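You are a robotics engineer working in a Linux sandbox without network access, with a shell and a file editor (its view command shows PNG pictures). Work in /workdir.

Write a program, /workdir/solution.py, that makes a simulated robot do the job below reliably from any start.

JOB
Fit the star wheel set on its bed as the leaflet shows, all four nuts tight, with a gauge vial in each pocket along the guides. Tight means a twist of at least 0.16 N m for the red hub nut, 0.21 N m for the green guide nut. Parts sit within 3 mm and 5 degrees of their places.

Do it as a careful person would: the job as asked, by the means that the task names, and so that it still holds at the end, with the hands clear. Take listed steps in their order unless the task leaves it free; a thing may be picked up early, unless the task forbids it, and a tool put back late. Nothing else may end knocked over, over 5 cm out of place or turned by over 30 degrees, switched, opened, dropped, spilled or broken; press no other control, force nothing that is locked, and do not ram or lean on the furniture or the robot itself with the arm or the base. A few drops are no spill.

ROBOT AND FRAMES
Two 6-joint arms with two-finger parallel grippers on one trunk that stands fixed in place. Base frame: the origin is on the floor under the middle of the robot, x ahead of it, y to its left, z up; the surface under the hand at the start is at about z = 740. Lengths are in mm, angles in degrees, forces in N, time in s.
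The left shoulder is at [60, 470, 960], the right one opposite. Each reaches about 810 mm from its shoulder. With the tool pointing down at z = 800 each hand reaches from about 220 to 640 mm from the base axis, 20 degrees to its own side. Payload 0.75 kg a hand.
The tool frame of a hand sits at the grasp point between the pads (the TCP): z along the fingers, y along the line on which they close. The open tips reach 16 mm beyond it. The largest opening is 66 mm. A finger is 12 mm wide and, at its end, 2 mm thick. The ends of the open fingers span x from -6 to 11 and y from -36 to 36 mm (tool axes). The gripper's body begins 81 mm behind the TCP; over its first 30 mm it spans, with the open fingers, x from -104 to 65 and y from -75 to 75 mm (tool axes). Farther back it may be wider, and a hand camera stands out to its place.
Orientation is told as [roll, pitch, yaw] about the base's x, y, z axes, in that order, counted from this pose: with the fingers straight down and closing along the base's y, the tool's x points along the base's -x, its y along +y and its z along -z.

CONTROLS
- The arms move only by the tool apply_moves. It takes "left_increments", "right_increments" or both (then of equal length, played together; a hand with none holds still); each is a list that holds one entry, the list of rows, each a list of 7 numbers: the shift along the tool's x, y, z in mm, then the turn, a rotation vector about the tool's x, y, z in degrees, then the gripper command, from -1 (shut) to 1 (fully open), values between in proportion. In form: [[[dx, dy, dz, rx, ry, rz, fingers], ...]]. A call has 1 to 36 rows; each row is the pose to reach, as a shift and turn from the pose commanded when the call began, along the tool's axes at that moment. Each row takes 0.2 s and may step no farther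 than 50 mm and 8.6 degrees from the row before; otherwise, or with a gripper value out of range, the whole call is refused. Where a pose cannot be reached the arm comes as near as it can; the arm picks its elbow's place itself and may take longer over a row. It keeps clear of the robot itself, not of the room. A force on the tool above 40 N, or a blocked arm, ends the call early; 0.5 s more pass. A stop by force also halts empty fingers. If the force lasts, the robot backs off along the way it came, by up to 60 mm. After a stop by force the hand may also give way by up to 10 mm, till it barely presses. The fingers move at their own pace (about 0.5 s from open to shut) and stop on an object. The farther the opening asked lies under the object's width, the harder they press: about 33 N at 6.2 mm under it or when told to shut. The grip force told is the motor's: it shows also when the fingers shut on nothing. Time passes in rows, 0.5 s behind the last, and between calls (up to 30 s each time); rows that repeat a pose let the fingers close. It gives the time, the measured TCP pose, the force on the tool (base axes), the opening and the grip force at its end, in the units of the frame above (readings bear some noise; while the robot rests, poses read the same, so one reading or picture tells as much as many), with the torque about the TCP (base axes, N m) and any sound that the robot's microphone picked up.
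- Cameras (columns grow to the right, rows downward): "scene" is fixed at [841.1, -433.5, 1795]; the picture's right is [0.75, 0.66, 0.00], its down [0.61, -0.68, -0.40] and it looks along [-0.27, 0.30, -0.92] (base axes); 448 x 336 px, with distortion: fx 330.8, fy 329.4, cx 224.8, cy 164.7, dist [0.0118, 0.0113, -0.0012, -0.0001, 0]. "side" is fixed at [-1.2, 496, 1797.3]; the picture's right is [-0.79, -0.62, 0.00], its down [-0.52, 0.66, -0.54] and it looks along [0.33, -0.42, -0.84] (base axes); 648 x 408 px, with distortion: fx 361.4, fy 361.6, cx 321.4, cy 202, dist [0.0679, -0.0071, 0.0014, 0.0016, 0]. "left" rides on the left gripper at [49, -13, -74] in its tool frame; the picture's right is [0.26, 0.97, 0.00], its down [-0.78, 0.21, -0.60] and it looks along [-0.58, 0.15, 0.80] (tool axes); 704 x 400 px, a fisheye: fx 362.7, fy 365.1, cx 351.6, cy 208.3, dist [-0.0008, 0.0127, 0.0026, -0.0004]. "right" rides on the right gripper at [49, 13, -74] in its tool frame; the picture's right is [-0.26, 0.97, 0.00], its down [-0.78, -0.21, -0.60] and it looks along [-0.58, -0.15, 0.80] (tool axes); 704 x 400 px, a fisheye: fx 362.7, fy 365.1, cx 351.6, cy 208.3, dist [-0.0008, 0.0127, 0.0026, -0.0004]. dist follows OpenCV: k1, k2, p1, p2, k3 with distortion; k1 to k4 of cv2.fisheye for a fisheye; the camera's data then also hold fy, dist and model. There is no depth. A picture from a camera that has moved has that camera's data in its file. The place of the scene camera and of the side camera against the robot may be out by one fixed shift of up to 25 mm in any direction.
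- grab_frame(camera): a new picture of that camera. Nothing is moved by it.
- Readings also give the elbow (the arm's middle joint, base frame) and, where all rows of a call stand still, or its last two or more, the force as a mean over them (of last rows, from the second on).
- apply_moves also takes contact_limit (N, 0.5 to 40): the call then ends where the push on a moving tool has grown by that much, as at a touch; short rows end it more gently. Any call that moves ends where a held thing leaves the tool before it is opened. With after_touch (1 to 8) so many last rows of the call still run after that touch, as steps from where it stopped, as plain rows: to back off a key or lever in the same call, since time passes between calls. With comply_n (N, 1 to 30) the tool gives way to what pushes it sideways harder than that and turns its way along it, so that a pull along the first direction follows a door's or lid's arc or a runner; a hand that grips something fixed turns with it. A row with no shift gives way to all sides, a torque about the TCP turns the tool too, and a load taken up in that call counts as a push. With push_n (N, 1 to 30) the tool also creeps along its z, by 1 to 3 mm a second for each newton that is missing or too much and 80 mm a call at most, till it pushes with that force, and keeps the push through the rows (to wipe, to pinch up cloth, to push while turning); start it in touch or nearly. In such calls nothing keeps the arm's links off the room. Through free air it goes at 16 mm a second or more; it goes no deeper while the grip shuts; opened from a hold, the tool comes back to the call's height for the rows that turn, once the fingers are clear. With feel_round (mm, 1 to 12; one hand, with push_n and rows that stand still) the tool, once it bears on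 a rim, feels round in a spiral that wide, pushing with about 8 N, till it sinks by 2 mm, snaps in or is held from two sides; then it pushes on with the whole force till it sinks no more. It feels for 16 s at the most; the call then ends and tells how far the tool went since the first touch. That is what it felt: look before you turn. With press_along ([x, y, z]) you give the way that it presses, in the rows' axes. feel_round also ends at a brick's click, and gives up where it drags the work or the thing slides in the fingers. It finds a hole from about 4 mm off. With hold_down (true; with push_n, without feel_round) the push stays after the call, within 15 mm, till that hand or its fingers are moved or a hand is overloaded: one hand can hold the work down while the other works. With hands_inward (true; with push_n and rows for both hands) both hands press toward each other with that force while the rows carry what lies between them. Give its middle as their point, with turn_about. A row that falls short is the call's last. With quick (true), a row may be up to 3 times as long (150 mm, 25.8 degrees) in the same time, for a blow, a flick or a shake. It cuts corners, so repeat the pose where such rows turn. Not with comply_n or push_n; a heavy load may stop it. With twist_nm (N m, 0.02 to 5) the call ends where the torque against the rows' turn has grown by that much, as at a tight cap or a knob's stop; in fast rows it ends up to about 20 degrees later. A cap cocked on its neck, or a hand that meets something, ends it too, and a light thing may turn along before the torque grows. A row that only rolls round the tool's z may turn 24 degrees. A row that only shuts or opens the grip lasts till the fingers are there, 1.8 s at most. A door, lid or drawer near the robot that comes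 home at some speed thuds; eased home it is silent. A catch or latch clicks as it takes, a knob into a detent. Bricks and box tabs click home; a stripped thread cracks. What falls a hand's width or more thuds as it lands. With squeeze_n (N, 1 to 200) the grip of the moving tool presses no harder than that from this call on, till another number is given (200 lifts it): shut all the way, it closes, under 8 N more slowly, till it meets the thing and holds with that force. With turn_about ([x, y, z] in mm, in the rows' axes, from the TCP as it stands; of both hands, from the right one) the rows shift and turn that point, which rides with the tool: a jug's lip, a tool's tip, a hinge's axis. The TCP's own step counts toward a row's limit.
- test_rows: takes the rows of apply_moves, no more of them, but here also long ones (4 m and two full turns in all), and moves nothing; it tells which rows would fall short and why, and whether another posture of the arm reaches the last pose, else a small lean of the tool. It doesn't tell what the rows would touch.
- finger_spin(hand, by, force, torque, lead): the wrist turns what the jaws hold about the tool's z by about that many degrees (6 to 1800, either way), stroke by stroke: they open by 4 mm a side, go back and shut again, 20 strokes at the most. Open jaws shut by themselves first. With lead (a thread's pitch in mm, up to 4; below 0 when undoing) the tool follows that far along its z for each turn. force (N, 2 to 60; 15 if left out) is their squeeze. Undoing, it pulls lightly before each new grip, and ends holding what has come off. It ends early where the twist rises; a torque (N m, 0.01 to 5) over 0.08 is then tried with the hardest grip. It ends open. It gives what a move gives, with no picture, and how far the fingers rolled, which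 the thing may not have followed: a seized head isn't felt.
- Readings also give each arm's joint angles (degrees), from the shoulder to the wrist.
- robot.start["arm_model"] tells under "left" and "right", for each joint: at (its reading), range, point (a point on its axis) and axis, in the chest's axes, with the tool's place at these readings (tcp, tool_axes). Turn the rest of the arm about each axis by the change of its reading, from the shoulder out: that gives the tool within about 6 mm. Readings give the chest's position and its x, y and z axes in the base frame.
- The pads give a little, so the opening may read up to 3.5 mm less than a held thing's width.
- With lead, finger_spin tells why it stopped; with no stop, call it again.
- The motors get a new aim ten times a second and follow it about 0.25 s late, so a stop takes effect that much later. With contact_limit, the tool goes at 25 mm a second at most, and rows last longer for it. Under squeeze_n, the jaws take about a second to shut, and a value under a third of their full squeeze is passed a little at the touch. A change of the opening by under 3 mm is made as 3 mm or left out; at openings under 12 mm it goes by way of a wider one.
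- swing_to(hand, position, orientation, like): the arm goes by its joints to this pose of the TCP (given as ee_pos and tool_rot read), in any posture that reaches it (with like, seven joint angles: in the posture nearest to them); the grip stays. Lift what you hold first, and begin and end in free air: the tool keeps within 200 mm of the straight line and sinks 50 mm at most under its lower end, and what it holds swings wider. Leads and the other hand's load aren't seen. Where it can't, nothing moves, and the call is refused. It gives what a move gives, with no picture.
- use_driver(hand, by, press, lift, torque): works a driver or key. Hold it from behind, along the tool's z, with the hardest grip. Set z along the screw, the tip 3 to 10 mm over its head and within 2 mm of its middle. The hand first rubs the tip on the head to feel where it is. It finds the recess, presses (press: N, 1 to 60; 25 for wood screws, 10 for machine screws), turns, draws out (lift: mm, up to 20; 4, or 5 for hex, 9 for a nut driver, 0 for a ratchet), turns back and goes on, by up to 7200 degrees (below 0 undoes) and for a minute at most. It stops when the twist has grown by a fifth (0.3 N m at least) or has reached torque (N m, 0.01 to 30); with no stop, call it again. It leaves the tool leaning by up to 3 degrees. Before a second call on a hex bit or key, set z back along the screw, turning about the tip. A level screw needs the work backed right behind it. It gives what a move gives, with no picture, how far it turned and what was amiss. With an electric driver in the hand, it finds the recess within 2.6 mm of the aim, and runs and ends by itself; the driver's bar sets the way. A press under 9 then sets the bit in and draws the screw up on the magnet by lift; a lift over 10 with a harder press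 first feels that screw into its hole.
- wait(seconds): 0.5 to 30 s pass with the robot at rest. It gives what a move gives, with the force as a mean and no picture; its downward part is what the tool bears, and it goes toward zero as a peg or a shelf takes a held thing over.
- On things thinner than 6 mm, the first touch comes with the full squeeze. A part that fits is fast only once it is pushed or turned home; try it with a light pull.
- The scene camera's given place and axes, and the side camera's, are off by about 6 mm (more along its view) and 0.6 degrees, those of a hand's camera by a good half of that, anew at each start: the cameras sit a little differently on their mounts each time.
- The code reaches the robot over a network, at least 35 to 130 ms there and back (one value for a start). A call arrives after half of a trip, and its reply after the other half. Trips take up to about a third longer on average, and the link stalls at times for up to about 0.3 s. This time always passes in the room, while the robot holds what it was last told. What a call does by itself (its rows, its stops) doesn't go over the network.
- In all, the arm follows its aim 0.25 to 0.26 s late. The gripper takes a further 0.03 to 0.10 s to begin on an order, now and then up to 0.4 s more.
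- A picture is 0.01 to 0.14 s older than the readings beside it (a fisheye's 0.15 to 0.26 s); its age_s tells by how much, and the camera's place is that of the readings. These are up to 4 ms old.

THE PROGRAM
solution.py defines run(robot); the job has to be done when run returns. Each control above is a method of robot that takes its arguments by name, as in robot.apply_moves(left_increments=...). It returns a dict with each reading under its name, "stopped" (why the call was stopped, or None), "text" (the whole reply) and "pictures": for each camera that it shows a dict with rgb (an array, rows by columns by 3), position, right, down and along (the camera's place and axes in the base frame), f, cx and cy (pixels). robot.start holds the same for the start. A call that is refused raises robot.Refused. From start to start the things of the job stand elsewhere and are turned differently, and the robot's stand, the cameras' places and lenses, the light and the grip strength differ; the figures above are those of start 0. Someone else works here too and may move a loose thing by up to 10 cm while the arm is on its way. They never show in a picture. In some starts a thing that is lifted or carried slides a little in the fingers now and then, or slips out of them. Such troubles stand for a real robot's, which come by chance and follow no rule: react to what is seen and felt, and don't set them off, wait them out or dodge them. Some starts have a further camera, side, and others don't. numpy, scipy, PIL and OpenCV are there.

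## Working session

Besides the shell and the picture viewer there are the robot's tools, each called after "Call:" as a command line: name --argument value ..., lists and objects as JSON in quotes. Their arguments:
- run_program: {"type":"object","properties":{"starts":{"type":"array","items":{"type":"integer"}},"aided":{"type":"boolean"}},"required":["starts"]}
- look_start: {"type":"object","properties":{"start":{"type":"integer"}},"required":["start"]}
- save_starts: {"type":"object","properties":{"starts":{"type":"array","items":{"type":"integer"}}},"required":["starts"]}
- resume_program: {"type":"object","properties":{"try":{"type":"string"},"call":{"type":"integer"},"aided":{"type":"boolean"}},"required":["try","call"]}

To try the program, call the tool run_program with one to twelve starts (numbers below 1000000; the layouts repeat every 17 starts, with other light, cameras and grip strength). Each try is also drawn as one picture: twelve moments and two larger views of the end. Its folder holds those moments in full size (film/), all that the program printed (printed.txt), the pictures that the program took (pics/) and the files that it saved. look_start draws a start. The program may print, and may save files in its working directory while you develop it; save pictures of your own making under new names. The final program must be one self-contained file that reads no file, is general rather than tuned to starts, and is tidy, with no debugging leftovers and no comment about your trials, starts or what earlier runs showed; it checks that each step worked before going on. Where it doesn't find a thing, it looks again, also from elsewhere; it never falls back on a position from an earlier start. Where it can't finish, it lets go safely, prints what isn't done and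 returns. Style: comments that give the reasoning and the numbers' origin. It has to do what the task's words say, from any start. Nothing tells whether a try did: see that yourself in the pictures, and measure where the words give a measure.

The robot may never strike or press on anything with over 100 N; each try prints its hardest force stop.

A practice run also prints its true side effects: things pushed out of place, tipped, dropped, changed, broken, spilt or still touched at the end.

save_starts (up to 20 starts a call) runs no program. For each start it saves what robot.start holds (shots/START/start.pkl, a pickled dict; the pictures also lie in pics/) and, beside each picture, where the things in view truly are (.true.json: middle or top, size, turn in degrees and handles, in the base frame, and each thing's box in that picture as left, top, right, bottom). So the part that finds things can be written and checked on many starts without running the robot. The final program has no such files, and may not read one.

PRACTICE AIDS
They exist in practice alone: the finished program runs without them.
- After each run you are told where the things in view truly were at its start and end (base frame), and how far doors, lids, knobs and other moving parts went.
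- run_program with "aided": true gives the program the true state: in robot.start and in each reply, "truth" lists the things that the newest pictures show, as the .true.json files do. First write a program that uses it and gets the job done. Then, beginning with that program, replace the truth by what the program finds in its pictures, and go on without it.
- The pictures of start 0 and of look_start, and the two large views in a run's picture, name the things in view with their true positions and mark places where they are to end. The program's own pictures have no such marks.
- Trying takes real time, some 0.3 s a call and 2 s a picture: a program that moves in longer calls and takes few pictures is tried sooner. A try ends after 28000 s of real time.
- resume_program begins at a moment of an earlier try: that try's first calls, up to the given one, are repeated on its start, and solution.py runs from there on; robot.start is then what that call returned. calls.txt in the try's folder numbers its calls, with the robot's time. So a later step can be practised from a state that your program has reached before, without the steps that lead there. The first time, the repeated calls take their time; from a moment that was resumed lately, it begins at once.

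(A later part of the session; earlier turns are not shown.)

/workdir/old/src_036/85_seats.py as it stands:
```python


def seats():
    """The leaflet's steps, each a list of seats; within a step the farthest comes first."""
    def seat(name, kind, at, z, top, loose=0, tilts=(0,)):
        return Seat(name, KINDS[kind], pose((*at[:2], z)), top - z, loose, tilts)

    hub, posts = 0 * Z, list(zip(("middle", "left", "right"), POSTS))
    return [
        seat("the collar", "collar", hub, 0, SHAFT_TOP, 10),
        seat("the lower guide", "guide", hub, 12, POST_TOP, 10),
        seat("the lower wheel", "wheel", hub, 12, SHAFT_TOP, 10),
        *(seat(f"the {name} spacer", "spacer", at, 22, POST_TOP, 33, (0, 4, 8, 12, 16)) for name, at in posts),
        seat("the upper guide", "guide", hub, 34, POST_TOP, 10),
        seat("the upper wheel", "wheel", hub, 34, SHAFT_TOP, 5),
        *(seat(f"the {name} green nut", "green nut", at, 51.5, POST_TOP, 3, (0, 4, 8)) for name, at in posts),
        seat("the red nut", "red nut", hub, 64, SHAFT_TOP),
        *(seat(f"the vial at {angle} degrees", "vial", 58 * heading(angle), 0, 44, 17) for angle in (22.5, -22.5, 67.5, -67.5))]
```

```bash
cd /workdir; cat src/98_job.py src/92_threading.py
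```

```text
# ---------------------------------------------------------------------------------------------
# The job.
# ---------------------------------------------------------------------------------------------

class Job:
    TRIES = 7  # for each seat

    def __init__(self, robot):
        self.world = World(robot)
        self.handling = Handling(self.world)
        self.survey = Survey(self.handling)
        self.left = seats()

    def get_bearings(self):
        world = self.world
        for arm in world.arms:
            world.find_fingers(arm, View(world.robot.start["pictures"][arm.side]))
        self.survey.find_bed()
        self.survey.search()
        world.mark_area()

    def plan(self, seat, whim):
        """The best route of any part for a seat.  One that sticks above the seat has to come off first."""
        parts = [part for part in self.world.things if part.kind is seat.kind and not part.seat]
        routes = [Route(self.world, part, seat, whim) for part in [part for part in parts if part.parent] or parts]
        routes = [route for route in routes if route.target]
        if not routes:
            raise Trouble(f"no hand gets a {seat.kind.name} there" if parts else f"no {seat.kind.name} is found")
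        return min(routes, key=lambda route: route.cost)

    def fetch(self, seat, whim):
        """Gets a part into a hand that can take it straight to a seat, and gives that route."""
        world = self.world
        for _ in range(6):
            route = self.plan(seat, whim)
            if route.origin:
                if route.part in world.loose():
                    self.survey.check_on(route.origin.best(route.hold)[0], route.part)
                    route = self.plan(seat, whim)
                self.handling.take(route)
                route = self.plan(seat, whim)
            if route.target is route.goal:
                return route
            self.handling.relay(route)
        raise Trouble(f"no hand gets a {seat.kind.name} there")

    def inspect(self, part, seat, heights):
        """Looks for a part at these heights over a seat, from up to three sides; gives its height or None."""
        world, place = self.world, self.world.bed.pose() @ seat.place
        arm = min(world.arms, key=lambda arm: length((arm.tool.pose() - place)[:3, 3]))
        yaws = (0, 20, -20) if part.kind.period == 60 else (0,)
        part.doubt(unsure(part.kind, (0, 0, 1.5, 0, 0, 8 * (len(yaws) > 1))))
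        for swivel in (0, 25, -25):
            self.handling.face(arm, place[:3, 3], 130, swivel=swivel)
            view = arm.look()
            for thing in world.stack():
                if thing is not part:
                    world.observe(arm, view, thing)
            if world.observe(arm, view, part, 0.5, [upright(0, 0, height, yaw) for height in heights for yaw in yaws]):
                return part.local[2, 3] - seat.place[2, 3]
        return None

    def check_seat(self, part, seat):
        """Sees whether a part that was left over a seat is on it, sticks above it, or has fallen off."""
        def set_on_seat():
            self.world.enter(part, bed, bed.pose() @ seat.place @ upright(0, 0, 0, yaw_of(part.local)), SEATED)

        bed = self.world.bed
        height = self.inspect(part, seat, (0, 4))
        if height is None or height > 2:
            set_on_seat()
            height = self.inspect(part, seat, np.arange(-8 * ("nut" in part.kind.name), seat.entry, 4))
        if height is None:
            self.world.lose(part)
            raise Trouble(f"{seat.name} is not seen on its seat")
        if height > 2.5:
            raise Trouble(f"{seat.name} sticks {height:.0f} mm above its seat")
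        if height > -2.5:  # only a nut that is partly run down lies lower
            set_on_seat()
        part.seat = seat

    def free_hands(self, seat):
        """After a trouble: lifts the hands clear, and puts back what one of them holds."""
        world = self.world
        for arm in world.arms:
            arm.rest()
            part, place = arm.held, world.bed.pose() @ seat.place
            if part and arm.holds():
                with reported():
                    self.handling.rise(arm)
            if part and (not arm.holds() or part.pose()[2, 3] < CLEAR - 25):
                # It has slipped out or is wedged.  Over its seat it may well slide down by itself.
                if length((part.pose() - place)[:2, 3]) < 10:
                    self.handling.let_go(arm, world.bed, place, SEATED)
                else:
                    self.handling.let_go(arm, None, part.pose(), RESTING)
                    world.lose(part)
            elif part and part.source is not None:
                self.handling.set_down(arm, lambda: part.source)
            elif not part:
                if arm.grip == 0:
                    arm.set_grip(min(arm.opening + GAPE, OPEN))
                self.handling.rise(arm)

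    def fill(self, seat, whim):
        world = self.world
        for part in list(world.things):
            if part.parent is world.bed and not part.seat:
                with reported():
                    self.check_seat(part, seat)
        part = next((part for part in world.things if part.seat is seat), None)
        if not part:
            self.survey.search(again=all(part.seat or part.kind is not seat.kind for part in world.things))
            route = self.fetch(seat, whim)
            part = route.part
            Threading(self.handling, route, seat).run()
            self.check_seat(part, seat)
        if "nut" in part.kind.name:
            Tightening(self.handling, part, seat).run()

    def complete(self, seat):
        for tries in range(self.TRIES):
            with reported():
                if tries:
                    self.free_hands(seat)
                self.fill(seat, whim=max(0, tries - 1))
                return True
        return False

    def review(self):
        """Looks the whole set over from both sides; gives the seats whose parts are not seen on them."""
        world = self.world
        unseen = set(world.stack()[1:])
        for swivel in (0, 30, -30):
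            for arm in world.arms:
                if unseen:
                    self.handling.face(arm, moved(world.bed.pose(), 30 * X + 30 * Z), 150, 40, swivel)
                    view = arm.look()
                    unseen -= {thing for thing in world.stack() if world.observe(arm, view, thing, 0.4)}
        return [part.seat for part in world.things if part in unseen]

    def run(self):
        with reported():
            self.get_bearings()
            while self.left and self.complete(self.left[0]):
                self.left.pop(0)
            if not self.left:
                for seat in self.review():
                    print(f"{seat.name} was fitted, but is not seen at the last look")
        if self.left:
            print("not done:", ", ".join(seat.name for seat in self.left))
            with reported():
                self.free_hands(self.left[0])
        for arm in self.world.arms:
            with reported():
                self.handling.park(arm)


def run(robot):
    Job(robot).run()


SEATED = np.array([0.4, 0.4, 0.4, 0.3, 0.3, 2.0])  # the holes have half a millimetre of play


class Threading:
    """Lowers a held part on to its seat, and lets go of it.

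    The holes have a millimetre of play and the arm is no better than that, so the part is
    pressed down lightly and rubbed about until it sinks.
    """

    # From, to (in mm outward from the shoulder) and half the width of each search.
    SEARCHES = ((-1.8, 3, 1.8), (-3.5, 4, 2.2), (-5, 5, 3), (-5, 5, 3))

    def __init__(self, handling, route, seat):
        self.handling, self.seat, self.part = handling, seat, route.part
        self.arm, _, self.way = route.goal.best(route.hold)
        self.release = self.way[2, 3]
        self.holes = POSTS if seat.kind.name == "guide" else [0 * Z]
        self.taken = self.hold = self.part.local  # how the part sat in the fingers at first, and as steered by

    def place(self):
        return self.handling.world.bed.pose() @ self.seat.place

    def goal(self, height, out=0.0, aside=0.0, twist=0.0):
        """The tool's pose for the part at this height over its seat, and this much beside it."""
        place = self.place() @ upright(0, 0, height - self.release, twist) @ self.way
        return shifted(place @ inverse(self.hold), about(2, self.arm.azimuth_to(place[:3, 3])) @ (out, aside, 0))

    def height(self, hold=None):
        """Of the part's highest hole over its seat."""
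        part = self.part.pose() if hold is None else self.arm.tool.pose() @ hold
        return moved(inverse(self.place()) @ part, self.holes)[:, 2].max()

    def look(self, give):
        """A push bends the arm and shifts the part in the fingers by about give mm."""
        self.arm.tool.doubt(give * np.array([1, 0.5, 0.5, 0.1, 0.2, 0.1]))
        seen = self.handling.see_held(self.arm, *self.handling.world.stack(), slip=give)
        if not seen or tilt_of(inverse(self.taken) @ self.part.local) > 20:
            raise Trouble(f"{self.seat.name} has shifted in the fingers")
        # A guide that bears on a post's top tips; steering it level would only tip it further.
        if len(self.holes) == 1 or not -5.5 < self.height() - self.seat.entry < 2:
            self.hold = self.part.local

    def weave(self, height, out, width):
        """Rubs the part to both sides and 0.8 mm outward, the arm aiming at this height.

        The wrist gives way outward under the push, and the shoulder moves smoothly only while
        it keeps its direction: so the search runs that way.  A guide's holes want a twist too.
        """
        path = [self.arm.read]
        for k in range(1, 7):
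            at = out + 0.8 * k / 6
            twist = 0.6 * width * heading(170 * at)[1] if len(self.holes) > 1 else 0
            path.append(self.arm.solve(self.goal(height, at, width * heading(60 * k)[1], twist), path[-1]))
            path[-1][1] = max(path[-1][1], path[-2][1])
        self.arm.follow(path[1:], fine=True)

    def has_sunk(self, out):
        """Lying on a stud's top, a part reads up to 3 mm too low, or more if it tips in the fingers."""
        entry = self.seat.entry
        if self.height(self.hold) > entry - 3.5:
            return False
        self.look(0.7)
        if entry - 5.5 < self.height() < entry - 2:
            self.arm.glide(self.goal(entry - 9, min(out, 0)), step=2, fine=True)
            self.look(0.7)
        return self.height() <= entry - 5.5

    def enter(self):
        arm, entry = self.arm, self.seat.entry
        for first, last, width in self.SEARCHES:
            arm.glide(self.goal(entry + 10, first))
            self.look(0.3)
            # 5 mm too low, the arm presses with about 6 N.
            arm.glide(self.goal(entry + 2, first), self.goal(entry - 5, first), step=2, fine=True)
            for out in np.arange(first, last, 0.8):
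                if self.has_sunk(out):
                    return
                self.weave(entry - 5, out, width)
            if self.has_sunk(last):
                return
            arm.glide(shifted(arm.tool.pose(), 14 * Z), step=4)
            self.look(0.7)
        raise Trouble(f"{self.seat.name} does not go on")

    def lower(self):
        """Now the stud guides the part.  Friction would wedge it if it bore outward on the stud."""
        for _ in range(7):
            start = self.height()
            if start < self.release + 3:
                return
            aim = max(self.release - 1.5, start - 18)
            self.arm.glide(self.goal(aim, -0.7), step=3, fine=True)
            self.look(0.4)
            if self.height() > aim + 4.5:
                for out in (-2.4, -1.6, -0.8, 0):
                    self.weave(self.height() - 5, out, 1.5)
                self.look(0.7)

    def run(self):
        handling, arm, part = self.handling, self.arm, self.part
        handling.go_over(arm, self.goal(self.release), self.place() @ self.way)
        self.look(1.0)
        self.enter()
        self.lower()
        if self.height() > self.seat.entry - 2:
            raise Trouble(f"{self.seat.name} has come off again")
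        yaw = yaw_of(inverse(self.place()) @ part.pose())
        if part.kind.name in ("guide", "wheel"):
            yaw -= wrap(yaw, part.kind.period)
        handling.let_go(arm, handling.world.bed, self.place() @ upright(0, 0, 0, yaw), SEATED)
```

```bash
cd /workdir; cat src/60_arm.py src/70_world.py
```

```text
# ---------------------------------------------------------------------------------------------
# Moving an arm.  Goals are joint readings, so that each joint's friction can be allowed for.
# ---------------------------------------------------------------------------------------------

OPEN = 66.0


class Trouble(Exception):
    """A step has not come off."""


@contextmanager
def reported():
    """A trouble ends the block and is printed."""
    try:
        yield
    except Trouble as trouble:
        print(trouble)


def lags(read):
    """Command less reading at which each joint comes to rest after turning down, and after turning up.

    Measured on the arms: a part for bare friction, and one for each 100 mm of the weight's lever.
    """
    points, axes, tool = links(read)
    levers = (np.cross((points[3] + tool[:3, 3]) / 2 - points, -Z) * axes).sum(1) / 100
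    return (np.array([[-0.16, -0.23, -0.5, -0.15, -0.25, -0.2], [0.16, 0.43, 0.17, 0.15, 0.3, 0.2]])
            - levers * np.array([[0, 0.48, 0.11, 1.1, 0.4, 0], [0, 0.13, 0, 1.1, 0.3, 0]]))


def spaced(corners, most):
    """The readings from the first corner on through the others, in steps of at most these angles."""
    path = []
    for first, last in zip(corners, corners[1:]):
        path += list(np.linspace(first, last, 2 + int(np.abs((last - first) / most).max()))[1:])
    return path


class Arm:
    SHORT = np.array([0.06, 0.25, 0.28, 0.1, 0.17, 0.15])  # this far short of its lag, no joint stirs
    SLACK = np.array([0.01, 0.06, 0.04, 0.1, 0.05, 0.1])  # smaller turns aren't tried
    # What the offsets don't explain; it changes over about 20 degrees of joint travel.
    WANDER = np.array([0.6, 0.6, 0.6, 0.2, 0.2, 0.2])

    def __init__(self, robot, belief, side):
        self.robot, self.side = robot, side
        self.sign = 1 if side == "left" else -1
        self.signs = np.array([-1, 1, 1, -1, 1, -1]) if side == "left" else np.ones(6)
        self.shoulder = pose((60, 470 * self.sign, 960))
        self.base = Frame(belief, None, self.shoulder, (4, 4, 2, 0.4, 0.4, 0.2))
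        self.joints = Joints(belief, self.base, (1.1, 0.5, 0.6, 3.2, 2, 3.5))
        self.tool = Frame(belief, self.joints, pose(), self.WANDER)
        self.take(robot.start)
        mount = inverse(self.shoulder @ links(self.read)[2]) @ View(robot.start["pictures"][side]).told
        self.camera = Frame(belief, self.tool, mount, (3.5, 3.5, 5, 0.35, 0.35, 0.35))
        self.command, self.grip = self.read, OPEN
        self.in_step = False  # whether self.command is what the robot counts rows from
        self.held = None

    @property
    def read(self):
        return self.joints.read

    def take(self, reply):
        """Notes a reply's readings."""
        reading = {key[len(self.side) + 1:]: value for key, value in reply.items() if key.startswith(self.side + "_")}
        self.opening, self.force, self.torque = reading["width"], np.array(reading["wrist_force"]), np.array(reading["torque"])
        # The angles are told to a tenth of a degree, a millimetre at the hand; the pose is finer.
        angles = np.delete(reading["joint angles"], 2) * self.signs
        tool = links(angles)[2]
        told = inverse(self.shoulder) @ pose(reading["ee_pos"], Rotation.from_euler("xyz", reading["tool_rot"], degrees=True).as_matrix() @ TOOL_DOWN)
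        angles = angles + np.linalg.lstsq(np.vstack([rates(angles, tool[:3, 3]), np.eye(6)]), np.r_[gap(told, tool), np.zeros(6)], rcond=None)[0]
        kept = math.exp(-np.abs(angles - self.read).max() / 20)
        self.tool.local = nudge(kept * gap(self.tool.local, pose()))
        self.tool.doubt(self.WANDER * math.sqrt(1 - kept ** 2), kept)
        self.joints.read = angles

    def tool_at(self, read):
        return self.joints.pose(read) @ self.tool.local

    def azimuth_to(self, point):
        return bearing(point - self.shoulder[:3, 3])

    def reading_for(self, tools, roll=0.0):
        """The joint readings at which the tool truly has these poses."""
        return angles_for(inverse(self.base.pose()) @ tools @ inverse(self.tool.local), roll) - self.joints.offsets

    def solve(self, goal, seed, point=(0, 0, 0), sideways=0.2, upward=1.0, lean=1.0, swivel=1.0, shoulder=20.0):
        """The readings near seed that bring the tool nearest to a pose.

        The numbers tell which misses count alike: a point of the tool lying sideways or upward of
        its goal, the tool's lean, its other turns, and the shoulder's turn from the seed.
        """
        weights = np.kron(np.eye(2), about(2, -azimuth_of(goal))) / np.array([[sideways, sideways, upward, swivel, lean, swivel]]).T
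        stay = 1 / np.array([20, shoulder, 20, 20, 20, 20])
        base = self.base.pose()
        goal, read = goal @ pose(point), seed.copy()
        for _ in range(12):
            now = self.tool_at(read) @ pose(point)
            slopes = np.kron(np.eye(2), base[:3, :3]) @ rates(read + self.joints.offsets, moved(inverse(base), now[:3, 3]))
            limits = np.clip(LOWEST - read, -10, -1e-6), np.clip(FARTHEST - read, 0, 10)
            step = lsq_linear(np.vstack([weights @ slopes, np.diag(stay)]),
                              np.r_[weights @ gap(goal, now), (seed - read) * stay], limits, method="bvls").x
            read = read + step
            if np.abs(step).max() < 0.01:
                break
        return read

    def path(self, *goals, step=12.0, start=None):
        """Readings along straight lines through these poses, or as near to them as the arm gets."""
        path = [self.read if start is None else start]
        for first, last in zip((self.tool_at(path[0]), *goals), goals):
            way = gap(last, first)
            count = 1 + int(max(length(way[:3]) / step, length(way[3:]) / 5))
            for k in range(count):
                path.append(self.solve(between(first, last, (k + 1) / count), path[-1]))
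        # Stretched out, a short step takes long turns, and the joints would not keep pace.
        return spaced(path, (3, 2, 4, 10, 6, 10))

    def commands(self, path, fine=False):
        """The commands that take the joints along a path of readings."""
        at, command, commands = self.read, self.command, []
        for goal in path:
            down, up = lags(goal)
            moving, rising = np.abs(goal - at) > self.SLACK, goal > at
            verge = np.where(rising, up - self.SHORT, down + self.SHORT)
            lag = np.where(rising, up, down)
            if fine:  # not to overshoot; but a joint that has stuck at some lag needs that again
                stuck = np.clip(self.command - self.read, down - 0.5, up + 0.5)
                lag = np.where(rising, np.maximum(verge, stuck), np.minimum(verge, stuck))
            # A shoulder or elbow that turns back would start late, and the hand would dip.
            late = moving & (np.sign(goal - at) * (at + verge - command) > 0.4)
            if late[1:3].any() and np.abs(goal - at)[1:3].max() > 0.5:
                commands.append(np.where(late, at + verge, command))
            command = np.where(moving, goal + lag, command)
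            at = np.where(moving, goal, at)
            commands.append(command)
        return list(np.clip(commands, LOWEST + 0.05, HIGHEST - 0.05))

    def _call(self, control, **arguments):
        self.in_step = False
        try:
            reply = control(**arguments)
        except self.robot.Refused as refusal:
            raise Trouble(f"the {self.side} arm cannot go there: {refusal}") from refusal
        self.take(reply)
        self.in_step = not reply["stopped"] and "out of reach" not in reply["text"]
        if reply["stopped"]:
            raise Trouble(f"the {self.side} arm was stopped: {reply['stopped']}")

    def _swing(self, command):
        tool = self.shoulder @ links(command)[2]
        rot = Rotation.from_matrix(tool[:3, :3] @ TOOL_DOWN).as_euler("xyz", degrees=True)
        self.command = command
        self._call(self.robot.swing_to, hand=self.side, position=tool[:3, 3].tolist(), orientation=rot.tolist(),
                   like=np.insert(command * self.signs, 2, 0).tolist())

    def swing(self, goal):
        """Goes to these readings by the joints."""
        self._swing(self.commands([goal])[-1])

    def carry(self, goal):
        """Goes to these readings by the joints, in short rows: a swing may not flip a laden wrist."""
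        for _ in range(4):
            corners = [self.read, goal]
            if goal[4] * self.read[4] < 0:
                # Through the straight wrist, the robot keeps to the path only if the bend alone changes.
                middle = (self.read + goal) / 2
                corners[1:1] = [np.r_[middle[:4], side * 12 * np.sign(goal[4]), middle[5]] for side in (-1, 1)]
            self.follow(spaced(corners, (2.5, 3, 4, 12, 8.2, 12)))
            if np.abs(self.read - goal).max() < 25 and length(gap(links(goal)[2], links(self.read)[2])[:3]) < 15:
                return
            self.in_step = False
        raise Trouble(f"the {self.side} arm keeps taking another posture")

    def at_ease(self):
        """The command at which no joint is near to stirring."""
        return np.clip(self.read + lags(self.read).mean(0), LOWEST + 0.05, HIGHEST - 0.05)

    def resume(self):
        """After a stop the robot counts rows from a pose of its own; this gives it a known one."""
        if not self.in_step:
            self._swing(self.at_ease())

    def play(self, commands, **limits):
        """Runs through joint commands, one row each unless that would be too long a step."""
        queue = list(commands)
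        while queue:
            back, rows, row = inverse(links(self.command)[2]), [], np.zeros(6)
            while queue and len(rows) < 36:
                command = queue[0]
                # A row may step 50 mm and 8.6 degrees.
                for count in range(1, 100):
                    partway = self.command + (command - self.command) / count
                    step = gap(back @ links(partway)[2], pose()) - row
                    if length(step[:3]) < 40 and length(step[3:]) < 8.4 and np.abs(partway - self.command).max() < 18:
                        break
                if count == 1:
                    queue.pop(0)
                self.command, row = partway, row + step
                rows.append([*row.tolist(), float(np.clip(2 * self.grip / OPEN - 1, -1, 1))])
            self._call(self.robot.apply_moves, **{self.side + "_increments": [rows]}, **limits)
            if queue:
                self.resume()

    def follow(self, path, fine=False):
        self.resume()
        self.play(self.commands(path, fine))

    def glide(self, *goals, step=12.0, fine=False):
        """Goes along straight lines through these poses."""
        self.follow(self.path(*goals, step=step), fine)

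    def trim(self, goal, point, within=0.4, tries=5):
        """Brings a point of the tool over its goal, sparing the shoulder, which moves in jerks."""
        for _ in range(tries):
            miss = moved(goal, point) - moved(self.tool.pose(), point)
            if length(miss[:2]) < within and abs(miss[2]) < 1.5:
                return
            self.follow([self.solve(goal, self.read, point, sideways=0.1, lean=0.7, swivel=0.3, shoulder=0.15)], fine=True)

    def set_grip(self, opening, **limits):
        self.resume()
        self.grip = opening
        self.play([self.command] * 2, **limits)

    def holds(self):
        """Whether the shut fingers still have their part between them."""
        return self.opening > self.held.kind.width / 2

    def rest(self, seconds=0.5):
        self.take(self.robot.wait(seconds=seconds))

    def look(self):
        """A picture, taken once the arm has settled, since it is older than the readings."""
        self.rest()
        view = View(self.robot.grab_frame(camera=self.side)["pictures"][self.side])
        view.blind = finger_mask(view, inverse(self.camera.local), self.opening)
        return view


# ---------------------------------------------------------------------------------------------
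# The things on the table, and keeping track of them.
# ---------------------------------------------------------------------------------------------

# period: the turn after which a part looks the same (0: round).  The fingers take it where it is
# width wide, with their pads at the height grip and their tips no lower than floor.
Kind = namedtuple("Kind", "name shape count height radius period width grip floor")
KINDS = {kind.name: kind for kind in (
    Kind("bed", BED, 1, SHAFT_TOP, 166, 360, 0, 0, 0),
    Kind("guide", GUIDE, 2, 10, 100, 360, 26, 0, 1.8),
    Kind("wheel", WHEEL, 2, 22, 64, 90, 44, 0, 12.3),
    Kind("vial", VIAL, 4, 62, 15, 0, 19.6, 58, 52.5),
    Kind("red nut", RED_NUT, 1, 26, 21.5, 60, 37, 18, 0),
    Kind("green nut", GREEN_NUT, 3, 26, 14.7, 60, 25, 20, 0),
    Kind("spacer", SPACER, 3, 12, 10, 0, 20, 10.5, 2.3),
    Kind("collar", COLLAR, 1, 12, 21, 0, 42, 0, 2.3))}


def unsure(kind, sigma):
    """A round part's turn about its axis can't be seen, and so isn't doubted."""
    return np.array(sigma) * [1, 1, 1, 1, 1, 1 if kind.period else 0.01]


class Thing(Frame):
    def __init__(self, belief, kind):
        super().__init__(belief, None, pose(), np.zeros(6))
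        self.kind, self.shape = kind, kind.shape
        self.seat = None  # until it is fitted
        self.source = None  # the tool's pose when it took this part from the table
        self.share = 0.0  # of its contour that lay on edges when it was last seen in the fingers


class World:
    def __init__(self, robot):
        self.robot, self.belief = robot, Belief()
        self.arms = [Arm(robot, self.belief, side) for side in ("left", "right")]
        self.things = []  # those whose place is known
        self.missing = [Thing(self.belief, kind) for kind in KINDS.values() for _ in range(kind.count)]
        self.bed = self.missing[0]
        self.area = None  # the outline of where the set was found: there is table for sure

    def enter(self, thing, parent, place, sigma):
        thing.put(parent, place, unsure(thing.kind, sigma))
        if thing in self.missing:
            self.missing.remove(thing)
            self.things.append(thing)

    def lose(self, thing):
        """The thing keeps its last place, for the search to begin at."""
        thing.put(None, thing.pose(), np.zeros(6))
        thing.seat = None
        if thing in self.things:
            self.things.remove(thing)
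            self.missing.append(thing)

    def nearest_arm(self, point):
        return min(self.arms, key=lambda arm: length(arm.shoulder[:2, 3] - point[:2]))

    def stack(self):
        return [self.bed] + [thing for thing in self.things if thing.seat]

    def loose(self):
        return [thing for thing in self.things if thing.parent is None and thing is not self.bed]

    def clutter(self, but=None):
        return Clutter([thing for thing in self.things if thing is not but])

    def mark_area(self):
        points = np.vstack([moved(thing.pose(), thing.shape.edges[:, :3]) for thing in self.things])
        self.area = cv2.convexHull(points[:, :2].astype(np.float32))

    def on_table(self, points):
        return all(cv2.pointPolygonTest(self.area, point, False) >= 0 for point in points[:, :2].tolist())

    def spots(self, spacing):
        (x0, y0), (x1, y1) = self.area[:, 0].min(0), self.area[:, 0].max(0)
        return [(x, y) for x in np.arange(x0 + 20, x1, spacing) for y in np.arange(y0 + 20, y1, spacing)]

    def match(self, arm, view, thing, shape=None):
        """Fits a thing where it is believed to be.  Gives the fit and the slopes to adopt it by."""
        back = inverse(arm.camera.pose())
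        slopes = self.belief.slopes(arm.camera, thing)
        blockers = [(other.shape, back @ other.pose()) for other in self.things if other is not thing and shape is None]
        if length((inverse(arm.tool.pose()) @ thing.pose())[:3, 3]) < 45 or thing is arm.held:
            # Outlines right beside the fingers are wanted: they tell how deep a part sits in them.
            view = view.whole
            blockers.append((Fingers(arm.opening), inverse(arm.camera.local)))
        return fit(view, shape or thing.shape, back @ thing.pose(), self.belief.root(slopes), blockers), slopes

    def observe(self, arm, view, thing, least=0.5, changes=(np.eye(4),), shape=None):
        """Corrects the belief by what a picture shows of a thing, which may have undergone one of some changes.

        Gives the share of its contour that lies on edges: 0 if under least, None if it is out of view.
        """
        start, best, share = thing.local, None, None
        for change in changes:
            thing.local = start @ change
            found, slopes = self.match(arm, view, thing, shape)
            if found:
                share = share or 0.0
                # 22 is what six standard normal numbers' squares exceed once in a thousand times.
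                if found.support.mean() > max(least, share) and found.state @ found.state < 22:
                    best, share = (thing.local, slopes, found), found.support.mean()
        thing.local = best[0] if best else start
        if best:
            self.belief.adopt(*best[1:])
        return share

    def observe_turned(self, arm, view, thing, least=0.5):
        """Tries the turns that are easily mistaken: a nut's lobes and a wheel's square hole show little."""
        yaws = {60: (0, 20, -20), 90: (0, 45)}.get(thing.kind.period, (0,))
        thing.doubt((0, 0, 0, 0, 0, 8 * (thing.kind.period == 60)))
        return self.observe(arm, view, thing, least, [upright(0, 0, 0, yaw) for yaw in yaws])

    def find_fingers(self, arm, view):
        """Sets the camera's mount right by the fingertips in a picture."""
        return self.observe(arm, view, arm.tool, 0.8, shape=Fingers(arm.opening))
```

```bash
cd /workdir; cat src/80_plans.py src/85_seats.py src/90_handling.py
```

```text
# ---------------------------------------------------------------------------------------------
# Planning how a part gets to its seat.  The bed lies at the end of both arms' reach, where the
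# hand has to lean far, and a part keeps the lean it was taken with.  So it may have to be put
# down on the way, to be taken anew or by the other hand.
# ---------------------------------------------------------------------------------------------

# place: in the bed's frame.  The part is threaded on at the height entry above it, and may be let
# go from the height loose down.  It may go on askew by the angles in tilts.
Seat = namedtuple("Seat", "name kind place entry loose tilts")

LEANS = (8, 18, 26, 32, 38, 44, 50, 54, 58, 62, 66)
# Points of the pads to put on a part's middle.  Those at the very tips give reach, at a price.
PADS = (((3.3, 0, 10), 0.0), ((1, 0, 13.5), 1.5), ((0, 0, 15), 3.0), ((0, 0, 17), 7.0))
PAD = np.array(PADS[0][0])
GAPE = 13.0  # how much wider than a part the fingers open
CLEAR = TABLE + 105  # parts are carried with their undersides above this


def grasps(kind):
    """The tool's poses in a part's frame, and their prices."""
    if kind.name == "guide":
        # Taken across its width, it hangs the worse the farther from its middle that is.
        bites = [(87 * heading(angle), angle + 90 * side, 3 * heading(angle)[1] ** 2, math.radians(side * angle % 90) * 87)
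                 for size in range(20, 80, 8) for angle in (size, -size) for side in (1, -1)]
    else:
        phases = {"wheel": range(0, 90, 15), "red nut": [30], "green nut": [30]}.get(kind.name, [0])
        bites = [(0 * Z, phase, 0, 0) for phase in phases]
    tools, prices = [], []
    for lean in LEANS:
        for pad, price in PADS if lean >= 50 and kind.width < 26 else PADS[:1]:
            lowest_corner = tool_axes(0, lean)[2] @ (np.array([FINGER[-1, 2], 0, FINGER[-1, 0]]) - pad)
            for spot, phase, more, behind in bites:
                tools.append(tool_for(pad, spot + max(kind.grip, kind.floor - lowest_corner) * Z, phase, lean))
                # The nearest hole behind the fingers tells how a guide lies; the camera sees 36 mm back.
                prices.append(price + more + (lean / 70) ** 2 + 2 * (behind * heading(lean)[0] > 36))
    return np.array(tools), np.array(prices)


def drawn_back(tools, by, up):
    return shifted(tools @ pose(-by * Z), up * Z)


def close_by(tools):
    return drawn_back(tools, 20, 8)


def afar(tools):
    """Where the hand looks at what it is to take: the camera sees little below the fingers' line."""
    return drawn_back(tools, 65, 14)


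class Station:
    """A place to take or leave a part, with the cost for each arm, grasp and way it may lie."""

    def __init__(self, route, place, ways, prices=0.0, taking=True):
        self.route, self.place, self.ways, self.taking = route, place, ways, taking
        places = place @ ways
        tools = places @ route.tools[:, None]
        over = shifted(tools, (CLEAR - places[:, 2, 3, None]) * Z)
        costs = []
        for arm in route.arms:
            read = arm.reading_for(tools)
            cost = strain(read, route.leeway)
            for other in (arm.reading_for(poses, read[..., 3]) for poses in ([over, afar(tools)] if taking else [over])):
                cost = np.where(other[..., 4] * read[..., 4] > 0, np.maximum(cost, strain(other, route.leeway)), np.inf)
            costs.append(cost + prices)
        self.costs = np.array(costs).reshape(-1, len(ways))  # a row for each arm and grasp: a hold
        self.costs += route.whim * route.dice.random(self.costs.shape)
        self.checked = np.zeros(self.costs.shape, bool)

    def best(self, hold):
        """The arm, the grasp and the way the part lies that suit a hold best."""
        arm, grasp = divmod(hold, len(self.route.tools))
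        return self.route.arms[arm], self.route.tools[grasp], self.ways[self.costs[hold].argmin()]

    def check(self, hold):
        """Adds the crowding to a hold's best way, which is slow; tells if that changed nothing."""
        way = self.costs[hold].argmin()
        if self.checked[hold, way]:
            return True
        arm, grasp, turned = self.best(hold)
        place = self.place @ turned
        tool = place @ grasp
        over = shifted(tool, (CLEAR - place[2, 3]) * Z)
        tools = [tool, between(tool, over, 0.2)]
        if self.taking:
            tools += [close_by(tool), drawn_back(tool, 42, 11), afar(tool), between(afar(tool), over, 0.3)]
        points, margins = self.route.clouds[arm]
        margins = margins * (1 - 0.6 * self.route.leeway)
        crowding = self.route.clutter.crowding((points, margins), tools, [(self.route.part.kind, place)])
        if self.taking and crowding < np.inf:
            # Another thing may stand between the camera and what the fingers are to close on.
            sight = np.linspace((close_by(tool) @ arm.camera.local)[:3, 3], moved(tool, PAD), 12)
            crowding += 2 * (self.route.clutter.distance(sight, table=False).min() < 4)
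        self.costs[hold, way] += crowding
        self.checked[hold, way] = True
        return crowding == 0


def turnings(period, step):
    """The turns that leave a part looking the same."""
    return np.array([upright(0, 0, 0, angle) for angle in np.arange(0, 360, period or step)])


class Route:
    """The cheapest way to a seat for a part that lies on the table or is held.

    A whim shakes the costs by that much, so that what has failed is not tried in the same way again.
    """

    RELAY = 7.0  # the price of putting a part down once more

    def __init__(self, world, part, seat, whim=0):
        self.world, self.part, self.arms = world, part, world.arms
        self.whim, self.dice = whim, np.random.default_rng(whim)
        self.clutter = world.clutter(part)
        self.clouds = {arm: hand_cloud(arm, part.kind.width + GAPE) for arm in self.arms}
        self.tools, prices = grasps(part.kind)
        holders = [arm.held is part for arm in self.arms]
        # A part never sits in the fingers quite as planned, and is not to be put down for that.
        self.leeway = float(any(holders))
        if any(holders):
            self.tools, prices = np.r_[self.tools, [inverse(part.local)]], np.r_[prices, np.inf]
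            self.origin = None
            self.in_hand = np.where(np.outer(holders, np.isinf(prices)), 0, np.inf).ravel()
        else:
            self.origin = Station(self, part.pose(), turnings(part.kind.period, 6))
        self.prices = np.tile(prices, len(self.arms)) + whim * self.dice.random(len(self.arms) * len(prices))
        self.goal = self.seat_station(seat)
        self.cost, self.hold, self.target = self.search([])
        if self.cost > self.RELAY:
            self.cost, self.hold, self.target = self.search(self.relay_stations())

    def seat_station(self, seat):
        kind = seat.kind
        turns = turnings(0 if "nut" in kind.name else kind.period, 3)
        heights = np.linspace(0, seat.loose, 1 + math.ceil(seat.loose / 5))
        ways, prices = [], []
        for tilt in seat.tilts:
            # It tilts about the fingers' closing line, and that is the same for all its grasps.
            askew = pose(axes=turn(-tilt * heading(azimuth_of(self.tools[-1]) + 90)))
            for height in heights:
                ways += list(pose(height * Z) @ turns @ askew)
                prices += [0.12 * height + 0.3 * tilt] * len(turns)
        return Station(self, self.world.bed.pose() @ seat.place, np.array(ways), np.array(prices), taking=False)

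    def relay_stations(self):
        """Free places on the table, among the spots where the set was found lying."""
        kind, stations = self.part.kind, []
        outline = kind.shape.edges[::12, :3] * (1, 1, 0) + 5 * Z
        yaws = np.arange(0, kind.period or 1, 30)
        for x, y in self.world.spots(70 if len(yaws) > 2 else 45):
            for yaw in yaws:
                place = upright(x, y, TABLE, yaw)
                points = moved(place, outline)
                if self.world.on_table(points) and self.clutter.distance(points, table=False).min() > 18:
                    stations.append(Station(self, place, turnings(kind.period, 15)))
        return stations

    def search(self, relays):
        """The cost, the first hold and the first station of the best route by up to two relays."""
        table = np.array([station.costs.min(1) for station in relays]).reshape(-1, len(self.prices))
        while True:
            # onward[k][hold]: what is left to pay with that hold and k relays.
            onward, steps = [self.goal.costs.min(1)], []
            for _ in range(2 if relays else 0):
                retaken = table + self.prices + onward[-1]
                left = table + retaken.min(1)[:, None] + self.RELAY
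                steps.append((left, retaken))
                onward.append(left.min(0))
            totals = np.array(onward) + (self.origin.costs.min(1) + self.prices if self.origin else self.in_hand)
            count, first = np.unravel_index(totals.argmin(), totals.shape)
            if np.isinf(totals.min()):
                return np.inf, None, None
            hold, stops, visited = first, [(self.origin, first)] if self.origin else [], []
            for left, retaken in steps[:count][::-1]:
                visited.append(left[:, hold].argmin())
                stops.append((relays[visited[-1]], hold))
                hold = retaken[visited[-1]].argmin()
                stops.append((relays[visited[-1]], hold))
            if all([station.check(hold) for station, hold in stops + [(self.goal, hold)]]):
                return totals.min(), first, relays[visited[0]] if visited else self.goal
            for k in visited:
                table[k] = relays[k].costs.min(1)


def seats():
    """The seats in the leaflet's order; within one of its steps the farthest comes first."""
    def seat(name, kind, at, z, top, loose=0, tilts=(0,)):
        return Seat(name, KINDS[kind], pose((*at[:2], z)), top - z, loose, tilts)

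    hub, posts = 0 * Z, list(zip(("middle", "left", "right"), POSTS))
    return [
        seat("the collar", "collar", hub, 0, SHAFT_TOP, 10),
        seat("the lower guide", "guide", hub, 12, POST_TOP, 10),
        seat("the lower wheel", "wheel", hub, 12, SHAFT_TOP, 10),
        *(seat(f"the {name} spacer", "spacer", at, 22, POST_TOP, 33, (0, 4, 8, 12, 16)) for name, at in posts),
        seat("the upper guide", "guide", hub, 34, POST_TOP, 10),
        seat("the upper wheel", "wheel", hub, 34, SHAFT_TOP, 5),
        *(seat(f"the {name} green nut", "green nut", at, 51.5, POST_TOP, 3, (0, 4, 8)) for name, at in posts),
        seat("the red nut", "red nut", hub, 64, SHAFT_TOP),
        *(seat(f"the vial at {angle} degrees", "vial", 58 * heading(angle), 0, 44, 17) for angle in (22.5, -22.5, 67.5, -67.5))]


# ---------------------------------------------------------------------------------------------
# Taking a part, carrying it and leaving it.
# ---------------------------------------------------------------------------------------------

RESTING = np.array([2.0, 2.0, 0.3, 0.1, 0.1, 3.0])  # how unsure a part is that was left on the table


def over(tool, place):
    """The pose straight above, at which a part that has this place is clear of everything."""
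    return shifted(tool, (CLEAR - place[2, 3]) * Z)


class Handling:
    def __init__(self, world):
        self.world = world

    def travel(self, arm, tool, roll=0.0):
        """Swings to a pose, as much higher as it takes to pass over everything."""
        world, first, last = self.world, arm.read, arm.reading_for(tool, roll)
        if np.isnan(last).any():
            raise Trouble(f"a place is too far for the {arm.side} arm")
        points = hand_cloud(arm, arm.opening)[0][::3]
        if arm.held:
            points = np.vstack([points, moved(arm.held.local, arm.held.shape.edges[::10, :3])])
        clutter = world.clutter(arm.held)
        for raised in np.outer((0, 4, 8, 14, 22), np.eye(6)[1]):
            rooms = [clutter.distance(moved(arm.tool_at(read - raised), points)).min() for read in np.linspace(first, last, 25)]
            if min(rooms) > 20:
                break
        corners = (first - raised, last - raised, last) if raised.any() else (last,)
        for corner in corners:
            (arm.carry if arm.held else arm.swing)(corner)

    def park(self, arm):
        """Takes a hand up and back on its own side, out of the other's way."""
        tool = pose(arm.shoulder[:3, 3] + (280, 0, 20), tool_axes(0, 10))
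        if length(arm.tool.pose()[:3, 3] - tool[:3, 3]) > 60:
            self.travel(arm, tool)

    def clear_for(self, arm):
        for other in self.world.arms:
            if other is not arm:
                self.park(other)

    def go_over(self, arm, tool, place):
        self.clear_for(arm)
        self.travel(arm, over(tool, place), arm.reading_for(tool)[3])

    def face(self, arm, point, distance=110.0, lean=20, swivel=0.0):
        """Points the camera at a point, leaning no more than it takes to get there."""
        for lean in range(lean, 58, 6):
            away = max(distance, (CLEAR + 25 - point[2]) / heading(lean)[0])
            # This far ahead of the fingers' line lies the middle of what they leave of the picture.
            tool = tool_for((33 - 0.3 * away, 0, away), point, arm.azimuth_to(point) + swivel, lean)
            if strain(arm.reading_for(tool)) < 1:
                break
        self.clear_for(arm)
        self.travel(arm, tool)
        if arm.grip < OPEN and not arm.held:
            arm.set_grip(OPEN)

    def see_held(self, arm, *things, slip=1.0):
        """Looks at some things, and tells whether the held part is seen; it may have slid by slip mm."""
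        part, view = arm.held, arm.look()
        if not arm.holds():
            raise Trouble(f"the {part.kind.name} is not in the fingers")
        for thing in things:
            self.world.observe(arm, view, thing)
        # The pads leave it free to slide between them and to tip about the closing line.
        grasp, play = inverse(part.local), unsure(part.kind, (1, 0.1, 1, 0.3, 2, 0.5))
        pivot = upright(*moved(grasp, PAD), azimuth_of(grasp))
        part.doubt(slip * play, pivot=pivot)
        share = self.world.observe(arm, view, part, max(0.5, 0.85 * part.share))
        if not share:
            part.doubt(3 * play, pivot=pivot)
            tips = [pivot @ pose(axes=about(1, tip)) @ inverse(pivot) for tip in (0, 7, -7, 15, -15, 25, -25)]
            share = self.world.observe(arm, view, part, 0.5, tips)
        part.share = share or part.share
        return bool(share)

    def take(self, route):
        world, part, kind = self.world, route.part, route.part.kind
        arm, grasp, way = route.origin.best(route.hold)

        def goal():
            return part.pose() @ way @ grasp

        self.go_over(arm, goal(), part.pose())
        arm.set_grip(kind.width + GAPE)
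        seen = False
        for approach in (afar, close_by):
            arm.glide(approach(goal()), step=20)
            part.doubt(unsure(kind, (0.3 if seen else 2.0) * np.array([1, 1, 0, 0, 0, 1])))
            share = world.observe(arm, arm.look(), part)
            if share == 0 or not (share or seen or approach is afar):
                if part.parent is None:
                    world.lose(part)
                raise Trouble(f"the {kind.name} is not where it was")
            seen = bool(share)
        arm.glide(shifted(goal(), 3 * Z), step=6)
        arm.glide(goal(), fine=True)
        arm.trim(goal(), PAD, within=0.7)
        # Closing, the fingers push the part to their middle.
        tool, place = arm.tool.pose(), part.pose() @ way
        aside = moved(inverse(tool), goal()[:3, 3])[1]
        part.source, part.share = None if part.parent else tool, 0.7
        world.enter(part, arm.tool, shifted(place, -aside * tool[:3, 1]), (0.3, 0.3, 0.3, 0.3, 0.3, 2))
        arm.held = part
        arm.set_grip(0, squeeze_n=200)
        arm.glide(over(arm.tool.pose(), place))
        if not self.see_held(arm, slip=1.5):
            raise Trouble(f"the {kind.name} does not lie in the fingers as it should")

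    def rise(self, arm):
        """Takes the hand straight up until it, and what it holds, is clear of everything."""
        low = min(frame.pose()[2, 3] for frame in (arm.tool, arm.held) if frame) - (0 if arm.held else 25)
        if low < CLEAR - 10:
            arm.glide(shifted(arm.tool.pose(), (CLEAR - low) * Z), step=15)

    def let_go(self, arm, parent, place, sigma):
        part, arm.held = arm.held, None
        self.world.enter(part, parent, place, sigma)
        arm.set_grip(part.kind.width + GAPE)
        self.rise(arm)

    def set_down(self, arm, aim):
        """Leaves the held part on the table; aim gives the tool's pose there, but for its height."""
        part = arm.held

        def goal(height):
            lowest = moved(aim() @ part.local, part.shape.edges[:, :3])[:, 2].min()
            return shifted(aim(), (TABLE + height - lowest) * Z)

        self.go_over(arm, goal(0), pose(TABLE * Z))
        self.see_held(arm)
        arm.glide(goal(12), step=15)
        # The table's height is known to 2 mm or so, and the arm gives as much to 4 N.
        arm.glide(goal(-2.5), step=3, fine=True)
        self.let_go(arm, None, upright(*part.pose()[:2, 3], TABLE, yaw_of(part.pose())), RESTING)

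    def relay(self, route):
        arm, _, way = route.target.best(route.hold)
        self.set_down(arm, lambda: route.target.place @ way @ inverse(route.part.local))
```

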